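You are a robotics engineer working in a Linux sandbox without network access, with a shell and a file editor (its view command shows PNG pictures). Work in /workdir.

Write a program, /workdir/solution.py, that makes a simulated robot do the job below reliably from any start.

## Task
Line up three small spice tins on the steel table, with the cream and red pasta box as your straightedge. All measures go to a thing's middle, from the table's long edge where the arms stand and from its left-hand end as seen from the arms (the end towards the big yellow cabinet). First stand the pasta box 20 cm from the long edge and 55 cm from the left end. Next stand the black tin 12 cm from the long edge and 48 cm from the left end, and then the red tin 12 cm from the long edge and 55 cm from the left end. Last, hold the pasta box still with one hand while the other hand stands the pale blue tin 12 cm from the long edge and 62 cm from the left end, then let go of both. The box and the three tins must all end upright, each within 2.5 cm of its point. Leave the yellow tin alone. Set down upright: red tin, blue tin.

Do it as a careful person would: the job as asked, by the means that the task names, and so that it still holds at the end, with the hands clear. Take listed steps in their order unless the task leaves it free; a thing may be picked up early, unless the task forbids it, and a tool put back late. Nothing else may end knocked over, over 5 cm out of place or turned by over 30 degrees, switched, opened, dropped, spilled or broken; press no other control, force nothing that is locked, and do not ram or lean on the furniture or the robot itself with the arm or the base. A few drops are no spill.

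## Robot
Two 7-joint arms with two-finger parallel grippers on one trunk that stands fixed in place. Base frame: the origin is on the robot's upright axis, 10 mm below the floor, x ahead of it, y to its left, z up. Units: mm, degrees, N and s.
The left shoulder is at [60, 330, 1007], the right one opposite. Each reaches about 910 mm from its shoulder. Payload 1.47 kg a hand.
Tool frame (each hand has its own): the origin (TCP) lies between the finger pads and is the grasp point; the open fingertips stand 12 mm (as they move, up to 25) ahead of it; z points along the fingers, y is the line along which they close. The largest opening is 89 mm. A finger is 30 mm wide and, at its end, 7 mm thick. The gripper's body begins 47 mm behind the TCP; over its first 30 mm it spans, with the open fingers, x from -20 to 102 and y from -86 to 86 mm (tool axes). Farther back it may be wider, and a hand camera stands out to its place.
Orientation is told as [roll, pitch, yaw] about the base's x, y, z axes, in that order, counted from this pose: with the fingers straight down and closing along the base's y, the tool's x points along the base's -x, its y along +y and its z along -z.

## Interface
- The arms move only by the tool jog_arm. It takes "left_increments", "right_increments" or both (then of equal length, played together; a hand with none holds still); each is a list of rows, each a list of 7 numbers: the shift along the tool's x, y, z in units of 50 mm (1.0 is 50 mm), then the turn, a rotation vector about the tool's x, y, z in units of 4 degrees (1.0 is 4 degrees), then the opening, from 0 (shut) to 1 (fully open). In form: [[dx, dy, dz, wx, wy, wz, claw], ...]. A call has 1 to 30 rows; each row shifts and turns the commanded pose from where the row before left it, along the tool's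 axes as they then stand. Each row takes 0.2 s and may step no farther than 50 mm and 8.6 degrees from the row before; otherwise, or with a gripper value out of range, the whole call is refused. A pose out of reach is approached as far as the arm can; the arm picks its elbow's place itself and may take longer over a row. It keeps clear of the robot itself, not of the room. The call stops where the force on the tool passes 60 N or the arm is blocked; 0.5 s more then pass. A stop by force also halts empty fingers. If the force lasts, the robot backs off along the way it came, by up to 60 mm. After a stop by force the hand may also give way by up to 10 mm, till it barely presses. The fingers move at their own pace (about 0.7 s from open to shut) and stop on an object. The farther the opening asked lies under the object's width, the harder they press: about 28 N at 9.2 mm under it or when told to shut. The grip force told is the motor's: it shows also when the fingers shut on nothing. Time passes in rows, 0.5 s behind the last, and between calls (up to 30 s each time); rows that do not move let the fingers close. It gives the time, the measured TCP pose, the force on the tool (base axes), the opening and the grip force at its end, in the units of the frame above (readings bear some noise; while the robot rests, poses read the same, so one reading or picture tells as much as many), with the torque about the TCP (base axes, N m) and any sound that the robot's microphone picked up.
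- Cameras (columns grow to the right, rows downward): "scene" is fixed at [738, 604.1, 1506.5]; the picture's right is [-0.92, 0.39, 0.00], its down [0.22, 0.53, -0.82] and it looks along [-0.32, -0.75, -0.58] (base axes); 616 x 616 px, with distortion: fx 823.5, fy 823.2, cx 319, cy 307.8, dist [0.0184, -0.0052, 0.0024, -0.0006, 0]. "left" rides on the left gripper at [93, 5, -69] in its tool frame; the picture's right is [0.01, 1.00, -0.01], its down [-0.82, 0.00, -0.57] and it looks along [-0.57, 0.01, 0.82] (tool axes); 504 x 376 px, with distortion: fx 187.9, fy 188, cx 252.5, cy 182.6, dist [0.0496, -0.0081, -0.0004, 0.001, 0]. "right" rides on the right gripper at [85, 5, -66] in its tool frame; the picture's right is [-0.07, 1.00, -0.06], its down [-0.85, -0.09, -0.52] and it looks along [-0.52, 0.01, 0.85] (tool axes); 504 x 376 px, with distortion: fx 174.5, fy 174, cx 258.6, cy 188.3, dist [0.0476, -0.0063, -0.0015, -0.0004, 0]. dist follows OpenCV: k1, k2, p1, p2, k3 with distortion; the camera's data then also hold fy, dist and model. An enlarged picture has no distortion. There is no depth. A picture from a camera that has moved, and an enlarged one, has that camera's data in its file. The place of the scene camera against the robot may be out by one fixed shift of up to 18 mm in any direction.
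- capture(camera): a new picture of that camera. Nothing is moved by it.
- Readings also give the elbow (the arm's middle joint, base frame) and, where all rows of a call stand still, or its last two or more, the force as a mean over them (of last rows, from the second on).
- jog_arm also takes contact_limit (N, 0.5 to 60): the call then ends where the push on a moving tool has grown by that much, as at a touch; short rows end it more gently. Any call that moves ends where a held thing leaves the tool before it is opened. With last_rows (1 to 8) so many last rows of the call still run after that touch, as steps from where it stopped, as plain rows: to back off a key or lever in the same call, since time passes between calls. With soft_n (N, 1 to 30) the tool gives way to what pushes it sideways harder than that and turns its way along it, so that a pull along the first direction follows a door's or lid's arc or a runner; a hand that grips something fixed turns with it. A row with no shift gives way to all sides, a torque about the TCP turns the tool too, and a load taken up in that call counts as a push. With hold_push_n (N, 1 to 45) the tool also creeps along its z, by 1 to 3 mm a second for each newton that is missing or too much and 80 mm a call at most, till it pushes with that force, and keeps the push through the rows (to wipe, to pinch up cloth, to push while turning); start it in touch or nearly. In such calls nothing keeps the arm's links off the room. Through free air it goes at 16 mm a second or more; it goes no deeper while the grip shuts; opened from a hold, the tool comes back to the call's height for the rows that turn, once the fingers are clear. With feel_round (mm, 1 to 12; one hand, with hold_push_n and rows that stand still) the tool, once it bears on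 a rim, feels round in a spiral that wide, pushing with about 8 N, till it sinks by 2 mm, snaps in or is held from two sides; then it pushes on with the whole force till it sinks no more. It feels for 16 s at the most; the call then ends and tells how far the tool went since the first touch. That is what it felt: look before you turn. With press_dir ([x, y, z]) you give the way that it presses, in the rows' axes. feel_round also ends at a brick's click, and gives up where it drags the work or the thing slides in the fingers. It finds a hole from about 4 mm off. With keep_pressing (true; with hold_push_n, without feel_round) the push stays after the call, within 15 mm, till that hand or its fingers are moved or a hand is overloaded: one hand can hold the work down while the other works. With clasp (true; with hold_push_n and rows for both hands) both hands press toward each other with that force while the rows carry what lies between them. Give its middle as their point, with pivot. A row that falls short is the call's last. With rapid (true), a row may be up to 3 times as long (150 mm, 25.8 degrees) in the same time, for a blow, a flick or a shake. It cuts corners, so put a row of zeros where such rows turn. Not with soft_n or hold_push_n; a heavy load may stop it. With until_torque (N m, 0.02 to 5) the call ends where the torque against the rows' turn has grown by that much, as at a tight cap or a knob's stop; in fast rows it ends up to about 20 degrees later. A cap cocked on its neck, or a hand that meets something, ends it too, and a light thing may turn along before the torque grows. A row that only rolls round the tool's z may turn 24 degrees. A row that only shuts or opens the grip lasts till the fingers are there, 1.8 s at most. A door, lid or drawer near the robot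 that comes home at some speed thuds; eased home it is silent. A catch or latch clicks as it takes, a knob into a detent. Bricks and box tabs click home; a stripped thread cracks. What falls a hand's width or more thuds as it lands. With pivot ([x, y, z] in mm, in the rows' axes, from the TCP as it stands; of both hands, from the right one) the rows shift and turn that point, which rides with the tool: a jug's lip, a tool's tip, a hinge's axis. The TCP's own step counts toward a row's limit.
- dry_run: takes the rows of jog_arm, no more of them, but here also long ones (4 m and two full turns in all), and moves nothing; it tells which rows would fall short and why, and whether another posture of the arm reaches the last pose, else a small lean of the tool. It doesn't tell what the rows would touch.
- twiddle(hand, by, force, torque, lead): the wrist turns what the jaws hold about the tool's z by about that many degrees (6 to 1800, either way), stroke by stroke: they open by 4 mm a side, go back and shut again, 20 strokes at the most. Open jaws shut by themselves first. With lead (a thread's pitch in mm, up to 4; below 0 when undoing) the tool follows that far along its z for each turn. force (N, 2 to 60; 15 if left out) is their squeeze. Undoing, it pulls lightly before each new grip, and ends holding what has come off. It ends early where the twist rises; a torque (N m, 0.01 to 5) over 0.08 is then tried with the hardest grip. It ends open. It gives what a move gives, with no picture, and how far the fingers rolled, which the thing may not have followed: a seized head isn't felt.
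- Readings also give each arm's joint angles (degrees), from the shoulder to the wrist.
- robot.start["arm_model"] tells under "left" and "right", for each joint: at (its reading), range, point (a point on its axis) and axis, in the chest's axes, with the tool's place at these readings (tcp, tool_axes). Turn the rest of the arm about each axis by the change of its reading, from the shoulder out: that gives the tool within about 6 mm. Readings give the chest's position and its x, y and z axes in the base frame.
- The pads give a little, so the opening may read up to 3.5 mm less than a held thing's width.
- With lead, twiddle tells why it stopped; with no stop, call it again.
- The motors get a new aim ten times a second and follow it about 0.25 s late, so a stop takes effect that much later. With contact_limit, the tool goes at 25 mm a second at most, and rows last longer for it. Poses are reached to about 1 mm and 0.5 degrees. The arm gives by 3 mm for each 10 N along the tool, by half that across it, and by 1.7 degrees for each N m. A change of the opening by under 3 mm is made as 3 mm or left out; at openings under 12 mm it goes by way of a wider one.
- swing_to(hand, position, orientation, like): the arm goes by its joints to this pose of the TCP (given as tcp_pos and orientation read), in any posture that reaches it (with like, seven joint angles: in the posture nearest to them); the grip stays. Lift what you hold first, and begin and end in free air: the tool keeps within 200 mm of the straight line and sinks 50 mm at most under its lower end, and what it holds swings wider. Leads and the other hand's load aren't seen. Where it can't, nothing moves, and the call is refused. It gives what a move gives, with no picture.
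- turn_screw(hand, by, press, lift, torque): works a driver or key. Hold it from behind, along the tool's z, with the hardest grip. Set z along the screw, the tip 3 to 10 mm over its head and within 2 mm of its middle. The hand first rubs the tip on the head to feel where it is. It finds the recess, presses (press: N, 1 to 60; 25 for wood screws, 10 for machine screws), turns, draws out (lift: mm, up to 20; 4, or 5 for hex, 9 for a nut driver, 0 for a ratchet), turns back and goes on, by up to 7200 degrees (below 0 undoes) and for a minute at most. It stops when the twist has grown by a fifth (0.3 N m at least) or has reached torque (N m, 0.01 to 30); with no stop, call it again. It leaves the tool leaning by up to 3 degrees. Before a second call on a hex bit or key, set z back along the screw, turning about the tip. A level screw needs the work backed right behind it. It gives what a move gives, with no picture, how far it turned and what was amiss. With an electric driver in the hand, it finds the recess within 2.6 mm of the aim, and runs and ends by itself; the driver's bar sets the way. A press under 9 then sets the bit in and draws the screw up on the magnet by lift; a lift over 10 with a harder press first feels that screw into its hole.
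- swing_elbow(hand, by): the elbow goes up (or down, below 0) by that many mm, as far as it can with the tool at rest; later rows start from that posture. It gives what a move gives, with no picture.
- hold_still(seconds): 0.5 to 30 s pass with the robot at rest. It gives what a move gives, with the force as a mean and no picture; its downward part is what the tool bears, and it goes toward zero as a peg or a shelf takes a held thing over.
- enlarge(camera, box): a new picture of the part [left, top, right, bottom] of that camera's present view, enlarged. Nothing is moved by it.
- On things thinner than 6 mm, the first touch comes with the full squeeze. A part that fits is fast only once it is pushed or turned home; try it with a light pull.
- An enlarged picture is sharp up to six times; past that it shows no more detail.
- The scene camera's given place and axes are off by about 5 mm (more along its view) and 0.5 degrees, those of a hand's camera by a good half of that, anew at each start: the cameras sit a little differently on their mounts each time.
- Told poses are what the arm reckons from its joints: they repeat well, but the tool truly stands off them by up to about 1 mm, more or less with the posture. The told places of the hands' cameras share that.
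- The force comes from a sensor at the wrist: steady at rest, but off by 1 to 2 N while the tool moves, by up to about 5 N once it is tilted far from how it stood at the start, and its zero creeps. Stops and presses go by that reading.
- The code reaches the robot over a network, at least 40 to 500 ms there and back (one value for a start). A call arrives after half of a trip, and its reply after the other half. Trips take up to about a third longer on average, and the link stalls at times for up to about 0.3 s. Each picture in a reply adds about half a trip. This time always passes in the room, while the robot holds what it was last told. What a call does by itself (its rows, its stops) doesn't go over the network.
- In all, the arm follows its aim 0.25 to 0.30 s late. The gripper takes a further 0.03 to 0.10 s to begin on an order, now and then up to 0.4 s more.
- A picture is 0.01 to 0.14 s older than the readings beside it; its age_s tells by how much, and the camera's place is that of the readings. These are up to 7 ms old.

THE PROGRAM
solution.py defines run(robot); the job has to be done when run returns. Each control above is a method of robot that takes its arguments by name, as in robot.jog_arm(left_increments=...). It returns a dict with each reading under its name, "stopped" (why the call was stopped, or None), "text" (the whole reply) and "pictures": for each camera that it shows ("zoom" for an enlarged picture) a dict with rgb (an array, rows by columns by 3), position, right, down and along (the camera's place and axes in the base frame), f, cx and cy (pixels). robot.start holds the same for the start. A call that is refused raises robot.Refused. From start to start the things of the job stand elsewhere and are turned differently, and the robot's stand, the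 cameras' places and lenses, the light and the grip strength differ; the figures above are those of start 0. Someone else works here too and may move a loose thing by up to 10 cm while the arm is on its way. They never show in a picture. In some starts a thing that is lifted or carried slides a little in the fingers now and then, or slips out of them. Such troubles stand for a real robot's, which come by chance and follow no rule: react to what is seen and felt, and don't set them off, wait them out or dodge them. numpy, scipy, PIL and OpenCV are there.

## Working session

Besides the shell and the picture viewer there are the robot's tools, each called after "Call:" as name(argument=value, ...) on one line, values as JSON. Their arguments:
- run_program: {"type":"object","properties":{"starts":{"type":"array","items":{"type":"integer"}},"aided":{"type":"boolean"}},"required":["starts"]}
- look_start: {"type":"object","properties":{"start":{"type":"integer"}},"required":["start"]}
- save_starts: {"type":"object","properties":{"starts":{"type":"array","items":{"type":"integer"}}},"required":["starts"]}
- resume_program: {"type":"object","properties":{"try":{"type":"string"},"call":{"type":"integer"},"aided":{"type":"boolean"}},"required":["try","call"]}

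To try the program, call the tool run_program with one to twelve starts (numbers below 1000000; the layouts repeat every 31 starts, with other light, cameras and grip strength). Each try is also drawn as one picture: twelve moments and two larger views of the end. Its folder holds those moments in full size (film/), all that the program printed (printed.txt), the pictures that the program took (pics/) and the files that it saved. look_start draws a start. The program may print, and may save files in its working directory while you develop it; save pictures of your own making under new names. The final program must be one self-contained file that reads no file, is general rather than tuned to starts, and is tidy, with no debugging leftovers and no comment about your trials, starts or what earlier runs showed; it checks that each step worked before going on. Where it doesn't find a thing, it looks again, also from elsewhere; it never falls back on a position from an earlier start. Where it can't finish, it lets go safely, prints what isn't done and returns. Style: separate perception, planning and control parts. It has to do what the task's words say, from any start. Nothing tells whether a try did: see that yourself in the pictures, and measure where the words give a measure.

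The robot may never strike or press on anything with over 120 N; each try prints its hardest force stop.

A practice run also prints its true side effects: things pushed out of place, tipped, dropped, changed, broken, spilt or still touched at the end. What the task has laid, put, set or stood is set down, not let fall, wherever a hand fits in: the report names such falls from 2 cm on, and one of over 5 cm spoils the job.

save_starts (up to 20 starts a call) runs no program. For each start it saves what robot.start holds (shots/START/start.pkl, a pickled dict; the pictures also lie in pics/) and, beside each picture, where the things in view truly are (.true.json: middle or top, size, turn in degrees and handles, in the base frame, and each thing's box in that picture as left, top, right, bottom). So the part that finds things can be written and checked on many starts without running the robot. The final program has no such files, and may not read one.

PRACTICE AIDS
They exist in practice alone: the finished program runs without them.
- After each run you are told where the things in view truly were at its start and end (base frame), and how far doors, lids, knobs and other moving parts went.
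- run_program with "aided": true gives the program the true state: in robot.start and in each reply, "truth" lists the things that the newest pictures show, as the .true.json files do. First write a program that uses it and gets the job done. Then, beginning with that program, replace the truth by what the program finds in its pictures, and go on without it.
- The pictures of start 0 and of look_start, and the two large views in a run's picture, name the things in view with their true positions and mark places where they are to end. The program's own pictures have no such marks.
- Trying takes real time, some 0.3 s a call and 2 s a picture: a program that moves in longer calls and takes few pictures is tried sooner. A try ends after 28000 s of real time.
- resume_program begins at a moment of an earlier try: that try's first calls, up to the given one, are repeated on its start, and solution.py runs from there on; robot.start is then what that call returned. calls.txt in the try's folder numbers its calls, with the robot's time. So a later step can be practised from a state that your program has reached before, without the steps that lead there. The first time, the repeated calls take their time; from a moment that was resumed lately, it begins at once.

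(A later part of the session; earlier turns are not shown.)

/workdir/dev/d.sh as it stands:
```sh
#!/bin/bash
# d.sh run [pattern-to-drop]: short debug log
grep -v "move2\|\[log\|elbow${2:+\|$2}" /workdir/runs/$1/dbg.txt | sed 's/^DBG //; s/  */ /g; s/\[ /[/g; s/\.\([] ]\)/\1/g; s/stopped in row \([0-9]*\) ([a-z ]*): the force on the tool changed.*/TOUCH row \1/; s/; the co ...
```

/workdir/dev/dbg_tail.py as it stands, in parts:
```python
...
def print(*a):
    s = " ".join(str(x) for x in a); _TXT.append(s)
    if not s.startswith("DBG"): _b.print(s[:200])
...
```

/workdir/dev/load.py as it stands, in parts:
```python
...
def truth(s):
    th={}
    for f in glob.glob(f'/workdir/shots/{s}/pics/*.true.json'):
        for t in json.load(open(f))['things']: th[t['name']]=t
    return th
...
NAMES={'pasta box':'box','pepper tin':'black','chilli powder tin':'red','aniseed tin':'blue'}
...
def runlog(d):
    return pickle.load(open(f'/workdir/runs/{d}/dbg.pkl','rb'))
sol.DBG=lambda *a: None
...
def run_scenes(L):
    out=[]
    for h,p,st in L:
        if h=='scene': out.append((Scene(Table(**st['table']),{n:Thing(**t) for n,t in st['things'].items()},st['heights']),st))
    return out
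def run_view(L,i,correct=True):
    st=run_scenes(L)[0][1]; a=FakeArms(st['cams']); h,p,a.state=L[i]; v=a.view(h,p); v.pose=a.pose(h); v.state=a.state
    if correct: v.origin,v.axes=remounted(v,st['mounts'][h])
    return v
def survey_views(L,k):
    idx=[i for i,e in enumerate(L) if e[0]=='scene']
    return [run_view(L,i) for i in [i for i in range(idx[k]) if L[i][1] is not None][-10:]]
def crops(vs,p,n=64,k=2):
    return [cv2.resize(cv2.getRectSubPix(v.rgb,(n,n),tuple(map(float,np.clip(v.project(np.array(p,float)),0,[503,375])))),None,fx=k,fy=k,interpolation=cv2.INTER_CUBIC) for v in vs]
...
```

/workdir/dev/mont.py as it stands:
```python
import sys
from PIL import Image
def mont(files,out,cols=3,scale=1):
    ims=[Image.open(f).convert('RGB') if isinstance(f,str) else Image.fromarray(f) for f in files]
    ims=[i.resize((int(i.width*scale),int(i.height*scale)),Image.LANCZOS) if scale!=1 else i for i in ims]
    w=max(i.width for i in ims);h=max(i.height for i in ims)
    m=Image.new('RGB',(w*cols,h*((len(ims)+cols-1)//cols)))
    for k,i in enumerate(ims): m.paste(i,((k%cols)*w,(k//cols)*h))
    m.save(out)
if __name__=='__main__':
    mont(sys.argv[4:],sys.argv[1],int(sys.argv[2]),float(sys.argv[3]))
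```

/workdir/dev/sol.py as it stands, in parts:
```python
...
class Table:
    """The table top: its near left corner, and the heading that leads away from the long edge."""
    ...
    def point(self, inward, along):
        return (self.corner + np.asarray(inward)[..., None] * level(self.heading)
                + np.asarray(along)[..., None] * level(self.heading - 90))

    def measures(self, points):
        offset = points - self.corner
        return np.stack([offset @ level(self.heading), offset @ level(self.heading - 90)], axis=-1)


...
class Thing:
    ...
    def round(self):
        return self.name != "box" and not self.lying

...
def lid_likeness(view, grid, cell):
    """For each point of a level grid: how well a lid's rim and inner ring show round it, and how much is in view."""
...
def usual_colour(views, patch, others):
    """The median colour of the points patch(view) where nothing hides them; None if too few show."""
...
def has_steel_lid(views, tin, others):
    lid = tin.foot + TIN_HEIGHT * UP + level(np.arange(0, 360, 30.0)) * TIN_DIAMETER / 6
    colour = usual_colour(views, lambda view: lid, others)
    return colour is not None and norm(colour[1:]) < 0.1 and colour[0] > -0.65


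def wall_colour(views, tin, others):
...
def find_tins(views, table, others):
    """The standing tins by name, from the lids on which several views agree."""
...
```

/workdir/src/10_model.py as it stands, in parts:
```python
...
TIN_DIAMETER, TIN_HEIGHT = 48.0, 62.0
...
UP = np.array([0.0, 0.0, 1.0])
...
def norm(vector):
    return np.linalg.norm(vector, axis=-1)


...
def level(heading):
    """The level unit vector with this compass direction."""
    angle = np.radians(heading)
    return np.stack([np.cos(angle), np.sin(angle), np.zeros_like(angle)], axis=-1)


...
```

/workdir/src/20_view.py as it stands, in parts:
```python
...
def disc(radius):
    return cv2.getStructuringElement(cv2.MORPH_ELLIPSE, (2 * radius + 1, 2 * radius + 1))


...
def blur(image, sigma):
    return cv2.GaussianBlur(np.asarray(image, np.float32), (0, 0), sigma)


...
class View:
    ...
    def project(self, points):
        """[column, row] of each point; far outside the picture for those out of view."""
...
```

```bash
cd /workdir && cat src/60_task.py
```

```text
# =====================================================================================
# The task
# =====================================================================================

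# Poses above everything on the table from which the hand cameras look it over.
STATIONS = {
    "left": np.array([[360, 150, 1400, 10, 42], [560, 70, 1330, -15, 35], [720, 280, 1290, -10, 40],
                      [540, 530, 1315, -35, 35], [360, 490, 1400, -20, 42]], float),
    "right": np.array([[340, -660, 1370, 10, 42], [520, -620, 1295, 15, 35], [720, -300, 1290, 10, 40],
                       [580, -80, 1330, 20, 35], [360, -150, 1400, -10, 42]], float),
}
# Shifts of all stations, for looking again from elsewhere.
OTHER_SIGHTS = np.array([[0, 0, 0, 0, 0], [-50, 45, -10, -8, -4], [-50, -45, -10, 8, -4], [-20, 0, -15, 0, -10]], float)
REST = {"left": np.array([400, 470, 1340, 0, 35.0]), "right": np.array([400, -470, 1340, 0, 35.0])}
STATIONS_FACE = np.array([650.0, -120.0, 0.0])  # stations and rests swing along where the work lies far from here
LABELS = {"box": "pasta box", "black": "black tin", "red": "red tin", "blue": "pale blue tin"}
WELL_PLACED, STILL_PLACED, STILL_STRAIGHT = (14, 7), (18, 65), (18, 15)  # mm and degrees off the goal
SQUEEZE = 12.0  # how far under a thing's width the fingers are told to shut
AWKWARD = 20.0  # the cost of a transfer from which a stopover is weighed against it
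MOST_ROUNDS, MOST_STOPOVERS = 24, 4


class Job:
    """Looks the table over, does the first step that is not done, and looks again."""

    def __init__(self, robot):
        self.arms = Arms(robot)
        self.first_views = [self.arms.view(hand, robot.start["pictures"][hand]) for hand in HANDS]
        self.mounts = self.table = self.scene = None
        self.stood, self.done = set(), set()  # set down at the goal; seen to stand there
        self.blocked_grasps, self.missed = [], []
        self.moves = dict.fromkeys(GOALS, 0)  # how often each thing has been carried somewhere

    def work(self):
        self.raise_hands()
        sight = 0
        for _ in range(MOST_ROUNDS):
            if sight == len(OTHER_SIGHTS):
                break
            try:
                self.rest()
                sight += 1
                self.survey(OTHER_SIGHTS[sight - 1])
                if not self.left_to_do():
                    return
                plan = self.plan(self.left_to_do()[0])
                sight = 0
                self.carry_out(plan)
            except Trouble as trouble:
                print("Looking again:", trouble)
        self.rest()

    def left_to_do(self):
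        return [name for name in GOALS if name not in self.done]

    # Looking

    def look(self, hand):
        return self.corrected(self.arms.view(hand))

    def corrected(self, view):
        view = copy(view)
        view.origin, view.axes = remounted(view, self.mounts[view.hand])
        return view

    def swing(self, hand):
        """How far, in coarse steps, the hand's stations are swung round its shoulder to face the work."""
        work = self.table.point(*GOALS["box"]) if self.table else STATIONS_FACE
        return 25 * round(wrap(bearing(work - SHOULDER[hand]) - bearing(STATIONS_FACE - SHOULDER[hand])) / 25)

    def swung(self, hand, pose):
        return turned(pose, SHOULDER[hand], self.swing(hand))

    def tour(self, shift):
        """The views from all stations. The hands end at their rests."""
        views = []
        for stations in zip(*(STATIONS[hand] + shift for hand in HANDS)):
            self.arms.move({hand: self.swung(hand, pose) for hand, pose in zip(HANDS, stations)}, FAST)
            for hand in HANDS:
                views.append(self.arms.view(hand))
                self.arms.keep_elbow_up(hand, allowed=140)
        self.arms.go({hand: self.swung(hand, REST[hand]) for hand in HANDS}, FAST)
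        for hand in HANDS:
            self.arms.unwind(hand)
            self.arms.keep_elbow_up(hand, allowed=140)
        return views

    def locate_table(self, views):
        self.mounts = mount_errors(self.first_views + views)
        self.table = find_table([self.corrected(view) for view in views]) or self.table
        if self.table is None:
            raise Trouble("the table's edges were not found")

    def survey(self, shift):
        views = self.tour(shift)
        if self.table is None:
            self.locate_table(views)
            if any(map(self.swing, HANDS)):
                earlier, views = views, self.tour(shift)
                self.locate_table(earlier + views)
        self.scene = understand([self.corrected(view) for view in views], self.table)
        self.done = {name for name in self.stood
                     if self.scene.in_place(name, *(STILL_PLACED if name in self.done else WELL_PLACED))}
        # The box may have been swivelled for a hand to hold it; in the end it is to run along the row again.
        if not self.left_to_do() and not self.scene.in_place("box", *STILL_STRAIGHT):
            self.done.remove("box")
        print("DBG scene", np.round(self.table.corner, 1), round(self.table.heading, 2), *[f"{n} {np.round(t.foot[:2])}" + ("" if t.round else f" {np.round(t.size)} {t.heading:.0f}") for n, t in self.scene.things.items()], "done", self.done)
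        DBG("scene", None, dict(table=vars(self.table), things={n: vars(t) for n, t in self.scene.things.items()}, heights=self.scene.heights, mounts=self.mounts, cams=self.arms.camera))

    def newly_missed(self, thing):
        """Note that a thing was missed at its place. False if a survey has already overruled that once."""
        new = not any(thing.near(earlier, 6, 4) for earlier in self.missed)
        self.missed.append(thing)
        return new

    def others_moved(self, hand, name):
        """Whether anything but the thing that this hand is about has left its place. A held box blinds a camera."""
        views = [self.look(one) for one in HANDS if not self.arms.holds(one) or (one == hand and name != "box")]
        return any(is_gone(views, thing) and self.newly_missed(thing)
                   for thing in self.scene.things.values() if thing.name != name)

    def look_closely(self, hand, thing):
        """How far a thing stands off its known place, as long as that is little and nothing else has moved."""
        seen = confirm(self.look(hand), thing)
        found = seen is not None and seen.near(thing, 12, 7)
        if not found and self.newly_missed(thing):
            raise Trouble(f"the {LABELS[thing.name]} is not where it was")
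        if self.others_moved(hand, thing.name):
            raise Trouble("something has been moved")
        return seen.foot - thing.foot if found and not seen.near(thing, 6, 7) else np.zeros(3)

    # Choosing

    def planner(self, hand, without=None, other_pose=None):
        other_arm = self.arms.spheres(OTHER[hand], other_pose)
        return Planner(hand, self.arms.camera[hand], Space(self.scene, without, other_arm))

    def planners(self, without):
        return [self.planner(hand, without) for hand in HANDS]

    def holds(self, goal):
        """Holds on the box that leave the other hand room at this goal, each with that hand's planner."""
        thing = self.scene.things[goal.name]
        hands = [hand for hand in HANDS if has_room(self.planner(hand, goal.name), goal)]
        for hand in sorted(hands, key=lambda hand: norm(thing.foot + goal.foot - 2 * SHOULDER[hand])):
            for hold in plan_holds(self.planner(OTHER[hand], "box"), self.scene.things["box"]):
                planner = self.planner(hand, goal.name, hold.pose)
                if has_room(planner, goal) and self.in_reach(OTHER[hand], hold):
                    yield hold, planner

    def could_hold(self, box, goal):
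        trial = copy(self)
        trial.scene = replace(self.scene, things={**self.scene.things, "box": box})
        return any(trial.holds(goal))

    def swivels_for_a_hold(self, goal):
        """If the box cannot be held as it stands: ways to turn its end towards the farther arm, with a little to spare."""
        box = self.scene.things["box"]
        shoulder = max(SHOULDER.values(), key=lambda shoulder: norm(goal.foot - shoulder))
        sense = np.sign(wrap(bearing(box.foot - shoulder) - box.heading, 180))
        least = next((angle for angle in range(0, 50, 5)
                      if self.could_hold(replace(box, heading=box.heading + sense * angle), goal)), None)
        for spare in (10, 5, 0) if least else ():
            yield from plan_swivels(self.planners("box"), box, box.heading + sense * (least + spare))

    def to_goal(self, goal, firm):
        thing = self.scene.things[goal.name]
        if goal.name != WITH_BOX_HELD:
            return plan_transfers(self.planners(goal.name), thing, goal, firm)
        return (replace(plan, hold=hold) for hold, planner in self.holds(goal) for plan in plan_transfers([planner], thing, goal))

    def stopovers(self, name):
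        if self.moves[name] >= MOST_STOPOVERS:
            return []
        planners = finishers = self.planners(name)
        goal = self.scene.goal(name)
        if name == WITH_BOX_HELD:
            finishers = [next(group)[1] for _, group in groupby(self.holds(goal), key=lambda pair: pair[1].hand)]
        return plan_stopovers(planners, finishers, self.scene, self.scene.things[name], goal)

    def choices(self, name):
        """Transfers to the goal; failing good ones, those that bring the thing or the box to a better place."""
        thing, goal = self.scene.things[name], self.scene.goal(name)
        if name == "box" and thing.near(goal, WELL_PLACED[0], 90):
            yield from plan_swivels(self.planners(name), thing, goal.heading)
        plans = self.to_goal(goal, firm=True)
        for plan in plans:
            if plan.cost > AWKWARD + STOPOVER_COST * self.moves[name]:
                plans = chain([plan], plans)
                break
            yield plan
        yield from merge(plans, self.stopovers(name), key=lambda plan: plan.cost)
        if name == "box":
            yield from plan_turns(self.planners(name), thing, goal)

    def last_resorts(self, name):
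        """Transfers with a lesser grip or to just beside the goal, then those that turn the box or move a later tin away."""
        thing, goals = self.scene.things[name], goal_choices(self.scene, name)
        for goal in goals if name == "box" else goals[1:]:
            yield from self.to_goal(goal, firm=False)
        if name == "box":
            yield from plan_pushes(self.planners(name), thing, goals[0])
        if name == WITH_BOX_HELD:
            yield from self.swivels_for_a_hold(goals[0])
        later = [self.scene.things[other] for other in self.left_to_do()[1:] if other in self.scene.things]
        for crowded, other in product((thing, goals[0]), later):
            if crowded.distance(other.middle) < 90:
                for place in spare_places(self.scene, other, thing):
                    yield from plan_transfers(self.planners(other.name), other, place)

    def in_reach(self, hand, grasp, *further):
        if any(apart(pose, grasp.pose) < 20 for pose in self.blocked_grasps):
            return False
        way, _ = self.planner(hand).path(self.arms.pose(hand), grasp.above, grasp.opening)
        return way is not None and self.arms.reaches(hand, np.vstack([way[1:], grasp.pose, *further]))

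    def workable(self, plan):
        print("DBG plan", plan.goal.name, plan.hand, round(plan.cost, 1), *NOTES[plan.path.tobytes()], np.round(plan.pick.pose), round(plan.pick.opening), np.round(plan.place.pose), "rise", round(plan.path[:, 2].max() - plan.pick.pose[2]), *(["hold", np.round(plan.hold.pose)] if plan.hold else []))
        outline = resampled(plan.path, np.linspace(0, 1, 8))
        return self.in_reach(plan.hand, plan.pick, outline, plan.place.pose, plan.place.above)

    def plan(self, name):
        if name not in self.scene.things:
            raise Trouble(f"the {LABELS[name]} was not found")
        roomier = self.scene.with_room_round(name)
        for scene, plans in ((self.scene, self.choices), (roomier, self.choices), (roomier, self.last_resorts)):
            self.scene = scene
            for plan in filter(self.workable, plans(name)):
                return plan
        raise Trouble(f"no way was found to move the {LABELS[name]}")

    # Moving

    def raise_hands(self):
        """From the start pose: up first, then round to face the table."""
        paths = {}
        for hand in HANDS:
            pose = self.arms.pose(hand)
            outward = (pose[:3] - SHOULDER[hand]) * [1, 1, 0]
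            pose[:3] = SHOULDER[hand] + unit(outward) * min(norm(outward), 400) + 280 * UP
            paths[hand] = [pose, [*pose[:3], 0, 35]]
        self.arms.move(paths, FAST)

    def travel_to(self, hand, pose, opening):
        path, _ = self.planner(hand).path(self.arms.pose(hand), pose, opening)
        if path is None:
            raise Trouble(f"no clear way for the {hand} hand")
        self.arms.asked_opening[hand] = opening
        legs = int(travel(path).sum() / 170) + 1
        for parts in np.linspace(0, 1, 8 * legs + 1)[1:].reshape(legs, 8):
            self.arms.go({hand: resampled(path, parts)}, FAST)
            self.arms.keep_elbow_up(hand)

    def rest(self):
        """Take the hands that are down among the things up to their rest, the higher one first."""
        for hand in sorted(HANDS, key=lambda hand: -self.arms.position(hand)[2]):
            if self.scene and self.arms.position(hand)[2] < self.table.top + TALLEST + 30:
                self.travel_to(hand, self.swung(hand, REST[hand]), self.arms.asked_opening[hand])
            self.arms.asked_opening[hand] = MAX_OPENING

    def approach(self, hand, name, grasp):
        """Bring the hand down to a thing. Returns the grasp as a close look has corrected it."""
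        self.travel_to(hand, grasp.above, grasp.opening)
        shift = self.look_closely(hand, self.scene.things[name])
        grasp = replace(grasp, pose=shifted(grasp.pose, shift), above=shifted(grasp.above, shift))
        if self.arms.move({hand: [grasp.above, grasp.pose]}, NEAR, contact=7):
            self.blocked_grasps.append(grasp.pose)
            self.arms.go({hand: grasp.above}, NEAR)
            raise Trouble(f"the hand did not get to the {LABELS[name]}")
        return grasp

    def take(self, hand, name, grasp):
        """Shut the hand on a thing. Returns the grasp as it was made and the force on the empty hand."""
        arms, thing = self.arms, self.scene.things[name]
        grasp = self.approach(hand, name, grasp)
        empty = arms.force(hand)
        arms.set_fingers(hand, thing.size[1] - SQUEEZE)
        if not arms.holds(hand):
            self.let_go(hand, grasp)
            raise Trouble(f"the fingers missed the {LABELS[name]}")
        return grasp, empty

    def let_go(self, hand, grasp):
        self.arms.set_fingers(hand, grasp.opening)
        way_out = grasp.above[:3] - grasp.pose[:3]
        way_out[2] = max(grasp.above[2] - self.arms.position(hand)[2], 20)
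        self.arms.go({hand: shifted(self.arms.pose(hand), way_out)}, NEAR)

    def lower(self, hand, grasp, weight):
        """Lower what the hand holds till the table takes it. Returns whether it got there."""
        return self.arms.move({hand: shifted(grasp.pose, -8 * UP)}, FEELING, contact=4 + weight) in (TOUCH, None)

    def carry(self, plan):
        """Carry in short legs till anything is touched or seen to have moved. Returns how far along the path it got."""
        arms, hand, path, at = self.arms, plan.hand, plan.path, 0
        hanging = arms.force(hand)
        for _ in range(len(path) // 8 + 5):
            leg = path[at:at + 9]
            if len(leg) == 1 or not arms.holds(hand) or self.others_moved(hand, plan.goal.name):
                break
            # The force reading drifts as the hand tilts.
            stopped = arms.move({hand: leg[1:]}, CARRYING, contact=3.5 + np.ptp(leg[:, 4]) / 15)
            at += np.argmin([apart(pose, arms.pose(hand)) for pose in leg]) if stopped else len(leg) - 1
            print("DBG strain", at, len(path) - 1, np.round(arms.force(hand) - hanging, 1))
            arms.keep_elbow_up(hand)
            if stopped not in (TOUCH, None) or norm(arms.force(hand) - hanging) > 2.3 + np.ptp(path[:at + 1, 4]) / 18:
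                break
        return at

    def land_early(self, plan, pick, at, weight):
        """Set the load down at the last free spot on its way, or else where it was taken."""
        back = max(np.flatnonzero(plan.landings[:at]), default=0)
        self.arms.move({plan.hand: plan.path[back:at + 1][::-1]}, CARRYING, contact=8 + weight)
        pose = plan.path[back] * [1, 1, 0, 1, 1] + plan.place.pose * [0, 0, 1, 0, 0]
        spot = replace(plan.place, pose=pose, above=shifted(pose, 85 * UP)) if back else pick
        self.lower(plan.hand, spot, weight)
        self.let_go(plan.hand, spot)
        return back

    def push(self, plan):
        ready = self.approach(plan.hand, "box", plan.pick)
        self.arms.move({plan.hand: shifted(plan.path, (ready.pose - plan.pick.pose)[:3])}, FEELING, contact=12)
        self.scene.things["box"] = plan.goal
        self.arms.go({plan.hand: [ready.pose, ready.above]}, NEAR)

    def turn(self, plan):
        pick, _ = self.take(plan.hand, "box", plan.pick)
        self.arms.move({plan.hand: shifted(plan.path, (pick.pose - plan.pick.pose)[:3])}, NEAR, contact=15)
        self.scene.things["box"] = plan.goal
        self.stood.add("box")
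        self.let_go(plan.hand, plan.place)

    def transfer(self, plan):
        arms, hand, name = self.arms, plan.hand, plan.goal.name
        pick, empty = self.take(hand, name, plan.pick)
        arms.move({hand: plan.path[0]}, CARRYING)
        weight = np.clip(empty[2] - arms.force(hand)[2], 0, 15)
        at = self.carry(plan)
        arms.view(hand)  # DBG
        self.scene.things[name] = carried_to(plan, at)
        if at == len(plan.path) - 1 and arms.holds(hand) and self.lower(hand, plan.place, weight):
            self.stood.add(name)
            self.moves[name] += 1
            return self.let_go(hand, plan.place)
        if arms.holds(hand):
            self.scene.things[name] = carried_to(plan, self.land_early(plan, pick, at, weight))
            raise Trouble(f"the {LABELS[name]} was held up on its way and set down")
        self.let_go(hand, replace(plan.place, above=shifted(plan.place.pose, 85 * UP)))
        raise Trouble(f"the {LABELS[name]} slipped out of the fingers")

    def carry_out(self, plan):
        self.stood.discard(plan.goal.name)
        if plan.landings is None:
            return self.turn(plan) if plan.pick.opening else self.push(plan)
        if plan.hold is None:
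            return self.transfer(plan)
        hold, _ = self.take(OTHER[plan.hand], "box", plan.hold)
        try:
            self.transfer(plan)
        finally:
            self.let_go(OTHER[plan.hand], hold)


def run(robot):
    job = Job(robot)
    try:
        job.work()
    except Trouble as trouble:
        print("Stopped:", trouble)
    for name in job.left_to_do():
        print(f"Not done: the {LABELS[name]} was not seen standing at its place.")
```

```bash
cd /workdir && cp -r src dev/src_029 && cat > dev/dist.py <<'EOF'
from load import *
for s in range(31):
    th={}
    for k in (s,s+31,s+62,s+93): th.update(truth(k))
    if 'sorting table edge' not in th: print(s,'no edge'); continue
    e=th['sorting table edge']; h=e['yaw']-90; tb=Table(np.zeros(3),h); tb=Table(np.array(e['top'],float)-tb.point(130,700),h)
    m=lambda n:'%d,%d'%tuple(tb.measures(np.array(th[n]['centre'],float))) if n in th else '-'
    print(s,'robot %d,%d h%d'%(*tb.measures(np.zeros(3)),h),'| box',m('pasta box'),'k',m('pepper tin'),'r',m('chilli powder tin'),'b',m('aniseed tin'),'y',m('pine nut tin'),'|',*[f"{n.split()[0]} {m(n)} {np.round(t['size']).astype(int)}" for n,t in th.items() if n not in NAMES and 'pine' not in n and 'centre' in t and any(w in n for w in ('bottle','carton','brick'))])
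EOF
cd dev && python3 dist.py | sed 's/  */ /g; s/\[ /[/g'; ls ../runs/*/dbg.pkl | tr '\n' ' ' | sed 's/..\/runs\///g; s/\/dbg.pkl//g'
```

```text
0 robot -448,427 h-3 | box 159,227 k 84,184 r 51,317 b 80,707 y - | passata 77,858 [80 80 220]
1 robot -473,425 h-6 | box 197,318 k 158,182 r 35,349 b 133,695 y - |
2 robot -441,477 h-2 | box 172,298 k 64,257 r 39,342 b 70,773 y - | passata 86,60 [80 80 220] vinegar 179,893 [64 64 240]
3 robot -493,439 h2 | box 252,185 k 123,135 r 43,284 b 156,693 y - |
4 robot -447,434 h5 | box 349,305 k 211,161 r 97,347 b 237,704 y - | passata 79,799 [80 80 220]
5 robot -454,434 h-3 | box 208,212 k 95,162 r 72,247 b 91,700 y - |
6 robot -494,475 h-3 | box 272,244 k 115,319 r 27,372 b 185,683 y - | vinegar 54,872 [64 64 240] passata 67,106 [80 80 220]
7 robot -488,492 h-6 | box 261,304 k 163,292 r 24,383 b 164,815 y - |
8 robot -481,491 h1 | box 243,362 k 142,340 r 47,392 b 160,806 y - |
9 robot -402,402 h0 | box 282,255 k 125,236 r 65,347 b 197,752 y - | passata 203,67 [80 80 220]
10 robot -474,472 h-4 | box 271,356 k 214,211 r 83,372 b 202,736 y - |
11 robot -405,500 h1 | box 251,286 k 180,162 r 95,369 b 219,687 y - | passata 161,859 [80 80 220]
12 robot -429,423 h3 | box 230,201 k 80,321 r 55,400 b 199,680 y - |
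13 robot -455,409 h-2 | box 241,290 k 149,252 r 56,452 b 118,751 y - | water 351,748 [77 77 280] milk 255,874 [72 66 208]
14 robot -437,462 h0 | box 246,306 k 163,318 r 93,341 b 156,768 y - |
15 robot -455,448 h-1 | box 163,254 k 69,205 r 40,397 b 84,757 y - |
16 robot -448,416 h-6 | box 319,347 k 203,355 r 122,378 b 180,832 y - | milk 149,95 [76 74 199]
17 robot -408,415 h-7 | box 268,150 k 150,249 r 92,362 b 186,686 y - | passata 232,386 [80 80 220]
18 robot -476,410 h-3 | box 250,329 k 115,274 r 51,347 b 180,775 y - | coffee 159,125 [96 46 141]
19 robot -491,451 h-6 | box 232,266 k 135,193 r 52,308 b 194,764 y - |
20 robot -467,415 h5 | box 283,338 k 157,243 r 39,374 b 227,765 y - |
21 robot -402,402 h2 | box 228,230 k 102,182 r 28,280 b 179,687 y - | coffee 165,875 [97 47 145]
22 robot -421,454 h-2 | box 297,289 k 147,250 r 41,354 b 122,807 y - |
23 robot -435,414 h2 | box 246,357 k 153,320 r 33,454 b 72,826 y - |
24 robot -429,406 h5 | box 325,257 k 232,343 r 39,383 b 234,682 y - |
25 robot -478,443 h-2 | box 239,313 k 128,177 r 80,382 b 145,683 y - |
26 robot -453,475 h1 | box 297,266 k 183,320 r 76,377 b 237,655 y - |
27 robot -457,466 h-49 | box 342,255 k 154,246 r 132,392 b 178,656 y 415,470 | milk 233,97 [81 73 190]
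28 robot -500,500 h0 | box 309,288 k 82,238 r 66,376 b 223,800 y - |
29 robot -404,426 h-5 | box 276,251 k 134,227 r 35,413 b 164,681 y 300,470 | water 114,61 [79 79 263] milk 106,865 [78 68 186]
30 robot -432,406 h-1 | box 190,327 k 153,194 r 40,368 b 171,666 y - | rice 101,857 [128 50 172]
006_start0 006_start2 007_start0 007_start14 007_start2 008_start14 009_start13 009_start16 010_start10 011_start17 011_start3 012_start11 012_start15 012_start19 014_start1 014_start12 014_start34 019_start72 026_start58 027_start28 027_start90 
```

Call:
run_program(starts=[213,58,121])

```text
start 213: the program ran to its end; ended at 733 s after 397 calls; force stops 0; side effects: none; picture: runs/030_start213/film.png
truly, at the start (base frame, mm): pasta box middle [684.0, -466.0, 987.0], turned 41.0 degrees; sorting table edge top [209.0, -597.0, 899.0], turned 41.0 degrees; pepper tin middle [567.0, -318.0, 930.0], turned -116.0 degrees; chilli powder tin middle [443.0, -397.0, 930.0], turned 111.0 degrees; aniseed tin middle [273.0, -605.0, 930.0], turned 45.0 degrees
truly, at the end (base frame, mm): pasta box middle [368.0, -553.0, 987.0], turned 41.0 degrees; sorting table edge top [209.0, -597.0, 899.0], turned 41.0 degrees; pepper tin middle [369.0, -445.0, 930.0], turned -123.0 degrees; chilli powder tin middle [319.0, -492.0, 930.0], turned 82.0 degrees; aniseed tin middle [264.0, -536.0, 930.0], turned 67.0 degrees

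start 58: the program ran to its end; ended at 826 s after 435 calls; force stops 0; side effects: none; picture: runs/030_start58/film.png
truly, at the start (base frame, mm): pasta box middle [684.0, -466.0, 987.0], turned 41.0 degrees; sorting table edge top [209.0, -597.0, 899.0], turned 41.0 degrees; pepper tin middle [567.0, -318.0, 930.0], turned -116.0 degrees; chilli powder tin middle [443.0, -397.0, 930.0], turned 111.0 degrees; aniseed tin middle [273.0, -605.0, 930.0], turned 45.0 degrees; pine nut tin middle [569.0, -662.0, 930.0], turned 41.0 degrees; potato middle [446.0, -833.0, 928.0], turned -80.0 degrees; potato middle [564.0, -792.0, 936.0], turned 120.0 degrees; potato middle [324.0, -871.0, 936.0], turned -136.0 degrees
truly, at the end (base frame, mm): pasta box middle [369.0, -552.0, 987.0], turned 41.0 degrees; sorting table edge top [209.0, -597.0, 899.0], turned 41.0 degrees; pepper tin middle [371.0, -445.0, 930.0], turned -138.0 degrees; chilli powder tin middle [314.0, -493.0, 930.0], turned -147.0 degrees; aniseed tin middle [265.0, -536.0, 930.0], turned 66.0 degrees
Looking again: the black tin was not found

start 121: the program ran to its end; ended at 827 s after 364 calls; force stops 0; side effects: none; picture: runs/030_start121/film.png
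truly, at the start (base frame, mm): pasta box middle [810.0, 213.0, 1000.0], turned 90.0 degrees; sorting table edge top [631.0, -199.0, 898.0], turned 90.0 degrees; pepper tin middle [583.0, 263.0, 929.0], turned -79.0 degrees; chilli powder tin middle [567.0, 125.0, 929.0], turned 169.0 degrees; aniseed tin middle [724.0, -299.0, 929.0], turned 44.0 degrees
truly, at the end (base frame, mm): pasta box middle [699.0, -37.0, 1000.0], turned -90.0 degrees; sorting table edge top [631.0, -199.0, 898.0], turned 90.0 degrees; pepper tin middle [621.0, 18.0, 929.0], turned -118.0 degrees; chilli powder tin middle [621.0, -52.0, 929.0], turned 139.0 degrees; aniseed tin middle [620.0, -121.0, 929.0], turned 59.0 degrees
Looking again: the pasta box was held up on its way and set down
```

```bash
cd /workdir/dev && cat > miss.py <<'EOF'
from load import *
sol.print=lambda *a:None
for run in sys.argv[1:]:
    L=runlog(run); scs=run_scenes(L); last=None
    for k,(sc,st) in enumerate(scs):
        last=sc.things.get('black',last)
        if k<2: continue
        vs=survey_views(L,k); p=last.foot+TIN_HEIGHT*UP
        span=np.arange(-50,51,2.0); grid=p+np.stack(np.broadcast_arrays(span[:,None],span,0.0),axis=-1)
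        each=np.array([blur(cv2.dilate(lid_likeness(v,grid,2.0)[0],disc(1)),0.8)[25,25] for v in vs])
        others=[t for n,t in sc.things.items() if n!='black']; sh=[v for v,e in zip(vs,each) if e>0.22]
        c=wall_colour(sh,last,others); call=wall_colour(vs,last,others)
        print(run,k,'black' in sc.things,round(sc.things['box'].heading),np.round(each*100).astype(int),'top4 %.2f'%np.sort(each)[-4:].mean(),has_steel_lid(sh,last,others),None if c is None else np.round(c*100),None if call is None else np.round(call*100))
        if 'black' not in sc.things: mont(crops(vs,p,96,2),'m0.png',5)
EOF
python3 miss.py 030_start58 030_start213; grep "DBG plan\|dry\|refused\|DBG scene\|odd\|Looking\|confirm" ../runs/030_start58/dbg.txt | sed 's/  */ /g; s/^DBG //; s/scene \[[^]]*\] [-0-9.]* //' | cut -c1-260 | tail -22
```

```text
030_start58 2 True 41 [38 49 42 31 44  0 41 61 44 49] top4 0.51 True [-140.    6.    5.] [-140.    6.    5.]
030_start58 3 True 41 [38 50 47 34 52  0 52 56 46 50] top4 0.52 True [-130.    4.    3.] [-130.    4.    3.]
030_start58 4 True 86 [51 55 53 25 55  0 43 55 44 48] top4 0.54 True [-130.    5.    3.] [-130.    5.    3.]
030_start58 5 False 86 [46 55 34 15 47  0 41 51 46 55] top4 0.52 False [-140.    5.    4.] [-142.    6.    4.]
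030_start58 6 True 86 [49 56 44 22 56  0  0 40 42 50] top4 0.53 True [-138.    5.    2.] [-140.    5.    2.]
030_start58 7 True 86 [51 53 46 22 57  0 52 58 42 49] top4 0.55 True [-133.    4.    2.] [-133.    4.    2.]
030_start58 8 True 41 [43 57 38 29 50  0 51 55 56 49] top4 0.55 True [-133.    5.    2.] [-133.    5.    2.]
030_start213 2 True 41 [39 48 46 34 54  0  0 62 50 64] top4 0.58 True [-165.   10.   11.] [-166.   10.   11.]
030_start213 3 True 41 [44 57 54 36 49  0  0 59 51 52] top4 0.55 True [-162.   10.   12.] [-163.    9.   11.]
030_start213 4 True 86 [47 53 44 29 53  0  0 64 45 41] top4 0.54 True [-161.   10.   12.] [-164.    9.   11.]
030_start213 5 True 87 [47 58 35 23 54  0  0 58 52 46] top4 0.56 True [-166.    9.   12.] [-166.    9.   11.]
030_start213 6 True 87 [48 60 49 26 47  0  0 61 49 51] top4 0.55 True [-161.   10.   12.] [-162.    9.   12.]
030_start213 7 True 41 [39 63 50 37 55  0  0 60 49 48] top4 0.57 True [-162.   10.   12.] [-163.   10.   11.]
box [ 368. -554.] [120. 51. 177.] 41 yellow [ 566. -667.] blue [ 270. -610.] red [ 442. -400.] black [ 566. -321.] done {'box'}
plan black right 5.4 [3.9 0.9 2.6 1.6] offset 0 depth 29 [ 566. -320. 935. -113. 23.] 89 [ 369. -446. 935. -135. 23.] rise 30
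confirm black [-2.4 2.8 62. ] 0.7
box [ 369. -554.] [120. 51. 177.] 41 yellow [ 566. -667.] blue [ 270. -610.] black [ 371. -445.] red [ 443. -399.] done {'box', 'black'}
plan red right 8.2 [6. 0.4 4.2 2.3] offset 0 depth 29 [ 444. -397. 935. 60. -25.] 89 [ 315. -491. 935. 75. -25.] rise 30
confirm red [ 2.7 0.7 62. ] 0.56
box [ 368. -554.] [120. 50. 177.] 41 yellow [ 566. -666.] red [ 311. -497.] black [ 370. -444.] blue [ 270. -609.] done {'box', 'red', 'black'}
plan box right 2.4 SWIVEL 45 offset 0 [ 368. -554. 1041. 41. 0.] 89 [ 368. -554. 1041. 86. 0.] rise 0
confirm box [ 3.5 -0.2 0. ] [0.3 0.8 1. ] -0.6 1.0
box [ 367. -552.] [120. 50. 178.] 86 yellow [ 566. -666.] red [ 313. -496.] black [ 369. -445.] blue [ 270. -610.] done {'box', 'red', 'black'}
plan blue right 2.2 [1.8 0.2 0.5 0.4] offset 0 depth 29 [ 267. -611. 933. 15. 53.] 89 [ 259. -540. 933. 38. 53.] rise 30 hold [ 371. -500. 1038. -94. 84.]
confirm box [0.8 6. 0. ] [0.1 0. 0.1] -0.1 1.0
confirm blue [ 2. 1. 62.] 0.56
box [ 367. -553.] [120. 50. 177.] 86 yellow [ 566. -667.] blue [ 261. -541.] red [ 305. -404.] done {'box', 'blue'}
Looking again: the black tin was not found
box [ 367. -552.] [120. 50. 178.] 86 yellow [ 569. -662.] red [ 308. -400.] black [ 371. -443.] blue [ 262. -540.] done {'box', 'black', 'blue'}
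plan red right 22.8 [17.8 3.3 9.9 5.1] offset 0 depth 29 [ 308. -399. 935. 105. -25.] 89 [ 313. -493. 935. -172. -25.] rise 30
confirm red [ 1.5 1.2 62. ] 0.53
box [ 367. -553.] [120. 50. 178.] 86 yellow [ 566. -667.] blue [ 261. -541.] black [ 370. -443.] red [ 310. -497.] done {'black', 'red', 'blue'}
plan box right 2.4 SWIVEL -46 offset 0 [ 367. -553. 1042. 86. 0.] 89 [ 367. -553. 1042. 41. 0.] rise 0
confirm box [4.7 1.8 0. ] [-0.5 0.5 -0.3] -0.5 1.0
box [ 367. -553.] [120. 50. 177.] 41 yellow [ 565. -667.] blue [ 260. -541.] black [ 370. -444.] red [ 310. -497.] done {'box', 'black', 'red', 'blue'}
```

View /workdir/dev/m0.png

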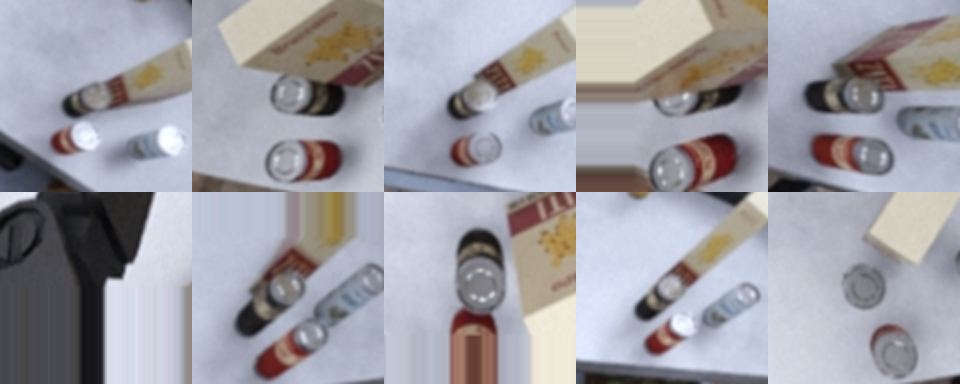

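```bash
cd /workdir/dev && W=130 ./d.sh 030_start58 'confirm' | awk '/^plan blue/{f=1} f' | sed -n 2,26p | sed 's/\[[-0-9 ]*\] *\(TOUCH.*\)\?$/\1/'; cat > lidc.py <<'EOF'
from load import *
sol.print=lambda *a:None
L=runlog('030_start58'); idx=[i for i,e in enumerate(L) if e[0]=='scene']
I=[i for i in range(idx[4],idx[5]) if L[i][1] is not None][:-10]
ims=[]
for i in I[:8]:
    im=L[i][1]['rgb'].copy(); v=run_view(L,i); cv2.drawMarker(im,tuple(v.project(np.array([313,-496,930.])).astype(int).tolist()),(0,255,0),0,12,2); cv2.putText(im,f"{L[i][0]} {L[i][2]['t']}",(5,25),0,.8,(255,255,0),2); ims.append(im)
mont(ims,'m0.png',4,0.7)
EOF
python3 lidc.py; cat > lid2.py <<'EOF'
from load import *
import builtins
sol.print=lambda *a:None
orig=sol.has_steel_lid
for run in sys.argv[1:]:
    L=runlog(run); scs=run_scenes(L)
    for k,(sc,st) in enumerate(scs):
        try: vs=survey_views(L,k)
        except Exception as e: break
        def spy(views,tin,others):
            lid=tin.foot+TIN_HEIGHT*UP+level(np.arange(0,360,15.0))*TIN_DIAMETER/6
            cs=[c for c in (usual_colour([v],lambda v:lid,others) for v in views) if c is not None]; al=usual_colour(views,lambda v:lid,others)
            known=[n for s2,_ in scs for n,t in s2.things.items() if norm(t.foot-tin.foot)<12][:1]
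            if not known or al is None or norm(al[1:])>0.07: builtins.print(run,k,known,np.round(sc.table.measures(tin.foot)),None if al is None else np.round(al*100),np.sort([round(100*norm(c[1:])) for c in cs]))
            return orig(views,tin,others)
        sol.has_steel_lid=spy
        find_tins(vs,sc.table,[t for n,t in sc.things.items() if n=='box'])
EOF
ls ../runs/*/dbg.pkl | cut -d/ -f3 | grep -v "^00[6-9]\|026" | timeout 500 xargs -P 2 -n 1 python3 lid2.py | cut -c1-150 | head -60
```

```text
move 529.0 left [423 187 1315 -49 39] [-0.8 -0.6 0 0.2 -0.1] [-0.6, 0.5, 0.4] 89.0 0.0 
move 530.8 left [419 60 1295 -74 44] [0.3 0 0.2 0 0.1] [-0.4, 0.5, 0.6] 89.0 0.0 
move 533.3 left [417 -70 1284 -92 54] [0 0.4 -0.2 -0.1 0.1] [-0.2, 0.4, 0.2] 89.0 0.1 
move 535.1 left [410 -204 1253 -104 64] [-0.5 0.6 0.5 0.2 -0.1] [-0.3, 0.5, 0.4] 89.0 0.0 
move 536.8 left [402 -330 1212 -113 81] [-0 -0.3 0.3 -0.2 0.1] [-0.4, 0.9, -0.2] 89.0 0.2 
move 538.5 left [377 -421 1118 -94 84] [-0.8 -0.2 -0.3 -0 -0.1] [-0.1, 0.8, 0.1] 89.0 0.0 
move 544.8 left [372 -494 1038 -94 84] [0.3 -0.7 0.3 -0.1 0.3] [-0.1, 0.8, 0.3] 89.0 0.0 
fingers 546.3 left 38.1 49.9 25.9 [-0.3, 0.9, 0.6] [0.04, -0.02, 0.07] 
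move 549.7 right [208 -652 1240 -22 42] [0.2 0 -0.3 0.3 -0.2] [1.2, 0.5, 0.2] 89.0 0.1 
move 552.8 right [241 -632 1126 -0 48] [0.6 0.2 -0 -0.1 -0.1] [1.5, 0.2, 0.6] 89.0 0.1 
move 555.5 right [267 -611 1005 15 53] [-0.4 -0.4 -0.1 0.2 0 ] [1.2, -0.7, 0.7] 89.0 0.0 
move 559.8 right [267 -611 933 15 53] [0.4 -0.6 -0.5 0.1 0 ] [0.9, -0.5, 0.4] 89.0 0.0 
fingers 561.3 right 36.0 48.0 26.1 [1.1, -0.6, 1.2] [0.06, 0.18, 0.1] 
move 563.5 right [267 -611 963 15 53] [0.2 0.2 -0.2 -0.4 0 ] [1.2, -0.3, -0.1] 48.0 25.9 
move 567.1 right [256 -555 963 33 53] [-0.4 0.1 -0.3 0.2 0.2] [0.8, -1.0, 0.4] 48.0 26.0 
strain 8 10 [-1 -0.7 0.5]
move 568.8 right [259 -540 963 38 53] [-0.6 -0.3 0.2 -0 -0.3] [0.7, -1.4, 0.3] 48.0 25.7 
strain 10 10 [-1.4 -0.9 0.4]
move 574.4 right [259 -540 925 38 53] [0 -0.8 7.8 0 0.2] [0.4, -0.9, 1.4] 48.0 26.2 TOUCH row 24
fingers 575.6 right 56.0 55.7 0.1 [0.4, -1.1, 0.9] [0.05, 0.13, 0.14] 
move 578.3 right [259 -540 1005 38 53] [-0.2 0 -0.7 -0.1 0 ] [0.8, -0.8, 1.0] 55.7 0.1 
fingers 579.8 left 89.0 89.0 0.1 [-0.5, 0.9, 0.4] [0.04, -0.03, 0.1] 
move 583.7 left [379 -416 1118 -94 84] [0.2 -0.2 -0.8 -0 -0 ] [-0.3, 0.7, 0.1] 89.0 0.0 
move 587.1 left [405 -300 1223 -112 68] [0.4 0.1 -0 -0 0 ] [-0.2, 0.4, -0.1] 89.0 0.0 
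move 589.6 left [411 -147 1264 -96 56] [-1.3 -0.6 1 0 0.2] [-0.3, 0.7, 0.0] 89.0 0.1 
010_start10 0 [] [ 116. 1034.] [-19.  47.  59.] [66 68 85 86]
010_start10 0 [] [ 196. 1028.] [-45.  73.  60.] [ 90  95  97 104]
010_start10 0 [] [ 277. 1029.] [-25.  49.  64.] [70 80 80 81]
010_start10 0 [] [479. 730.] [-5. 14. 32.] [35 35 35 35 35 38 39]
010_start10 0 [] [480. 864.] [-10.  16.  33.] [35 36 36 38 38]
010_start10 0 [] [261. 433.] [-60.  27.  29.] [33 39 43]
010_start10 1 [] [ 116. 1034.] [-21.  47.  59.] [66 70 85 85]
010_start10 1 [] [ 196. 1028.] [-47.  73.  61.] [ 90  98  98 104]
010_start10 1 [] [ 277. 1029.] [-25.  48.  63.] [70 79 81 81]
010_start10 1 [] [479. 731.] [-4. 14. 33.] [35 35 35 35 35 38 39]
010_start10 1 [] [479. 864.] [-13.  16.  33.] [35 36 36 39 39 57]
010_start10 1 [] [189. 472.] [-72.  31.  33.] [42 46 49]
010_start10 1 [] [ 60. 980.] [-25.  20.  31.] [35 36 52]
010_start10 2 [] [ 116. 1034.] [-20.  47.  59.] [65 67 83 85]
010_start10 2 [] [ 196. 1028.] [-46.  73.  61.] [ 89  97  98 105]
010_start10 2 [] [ 276. 1029.] [-25.  49.  62.] [73 78 80 81]
010_start10 2 [] [479. 730.] [-4. 14. 32.] [35 35 35 35 35 37 39]
010_start10 2 [] [480. 864.] [-10.  16.  33.] [35 35 36 38 39]
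010_start10 2 [] [197. 471.] [-68.  31.  32.] [41 46 49]
010_start10 2 [] [ 58. 979.] [-22.  21.  31.] [36 36 51]
010_start10 3 [] [ 116. 1035.] [-20.  47.  59.] [64 67 83 83]
010_start10 3 [] [ 196. 1028.] [-48.  74.  60.] [ 89  96  98 105]
010_start10 3 [] [ 276. 1028.] [-25.  48.  61.] [76 78 79 80]
010_start10 3 [] [480. 729.] [-5. 15. 32.] [35 35 35 35 35 38 38]
010_start10 3 [] [480. 864.] [-12.  15.  33.] [35 36 36 38 38 55]
010_start10 3 [] [197. 472.] [-64.  28.  31.] [39 43 45]
010_start10 4 [] [ 116. 1035.] [-21.  47.  58.] [65 67 82 83]
010_start10 4 [] [ 196. 1028.] [-48.  73.  60.] [ 91  97  98 105]
010_start10 4 [] [ 276. 1028.] [-26.  49.  61.] [76 77 78 80]
010_start10 4 [] [479. 731.] [-5. 15. 33.] [35 35 35 35 36 37 38]
010_start10 4 [] [190. 472.] [-69.  30.  33.] [41 44 48]
010_start10 4 [] [479. 863.] [-14.  15.  32.] [35 36 36 39 55]
010_start10 4 [] [ 58. 982.] [-77.  27.  37.] [35 35 52 57]
011_start17 0 [] [245. 377.] [-101.  113.   56.] [ 26  43 127 137]
011_start17 0 [] [462. 579.] [-4. 12. 24.] [25 25 26 26 26 27 27 27 28]
011_start17 0 [] [458. 697.] [-10.  14.  26.] [28 28 29 29 29 30 31 32]
011_start17 0 [] [ 280. 1032.] [-10.  34.  43.] [39 48 61 62]
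011_start17 0 [] [ 199. 1035.] [-26.  57.  41.] [59 64 77 99]
011_start17 0 [] [ 117. 1036.] [-7. 35. 45.] [47 60 62]
011_start17 0 [] [479. 833.] [-13.  15.  26.] [29 30 30 30 30 30 31 32]
011_start17 0 [] [482. 994.] [-33.   2.  55.] [54 55 55 57]
011_start17 1 [] [462. 579.] [-4. 12. 24.] [25 25 26 26 26 27 27 28 28]
011_start17 1 [] [458. 697.] [-10.  14.  26.] [28 29 29 29 29 30 30 30]
011_start17 1 [] [246. 376.] [-92. 103.  46.] [ 26  50 113 140]
011_start17 1 [] [ 279. 1032.] [-9. 35. 44.] [44 46 62 63]
011_start17 1 [] [ 199. 1034.] [-26.  58.  44.] [63 63 78 98]
011_start17 1 [] [ 116. 1037.] [-8. 36. 47.] [48 62 63]
011_start17 1 [] [478. 839.] [-16.  15.  27.] [29 30 30 32 33 34]
011_start17 2 [] [462. 579.] [-5. 12. 24.] [25 25 26 26 27 27 27 27 28]
011_start17 2 [] [457. 698.] [-11.  14.  26.] [28 29 29 29 29 30 31 32]
011_start17 2 [] [245. 378.] [-92. 100.  45.] [ 26  29 111 137]
011_start17 2 [] [ 279. 1032.] [-9. 35. 44.] [44 46 62 62]
011_start17 2 [] [ 199. 1035.] [-25.  58.  44.] [62 66 78 96]
011_start17 2 [] [ 116. 1037.] [-8. 36. 46.] [46 62 62]
011_start17 2 [] [477. 835.] [-13.  15.  27.] [29 30 30 31 32]
011_start17 3 [] [246. 378.] [-91. 101.  46.] [ 26  33 112 140]
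011_start17 3 [] [462. 579.] [-5. 12. 24.] [25 25 26 26 26 27 27 28 28]
011_start17 3 [] [458. 697.] [-11.  14.  26.] [28 29 29 29 30 30 30 31]
011_start17 3 [] [ 279. 1031.] [-9. 35. 44.] [45 50 62 66]
011_start17 3 [] [ 199. 1034.] [-26.  58.  44.] [62 64 77 97]Exception ignored on flushing sys.stdout:
BrokenPipeError: [Errno 32] Broken pipe
Exception ignored on flushing sys.stdout:
BrokenPipeError: [Errno 32] Broken pipe
Exception ignored on flushing sys.stdout:
BrokenPipeError: [Errno 32] Broken pipe
Exception ignored on flushing sys.stdout:
BrokenPipeError: [Errno 32] Broken pipe
Exception ignored on flushing sys.stdout:
BrokenPipeError: [Errno 32] Broken pipe
Exception ignored on flushing sys.stdout:
BrokenPipeError: [Errno 32] Broken pipe
Exception ignored on flushing sys.stdout:
BrokenPipeError: [Errno 32] Broken pipe
Exception ignored on flushing sys.stdout:
BrokenPipeError: [Errno 32] Broken pipe
Exception ignored on flushing sys.stdout:
BrokenPipeError: [Errno 32] Broken pipe
Exception ignored on flushing sys.stdout:
BrokenPipeError: [Errno 32] Broken pipe
```

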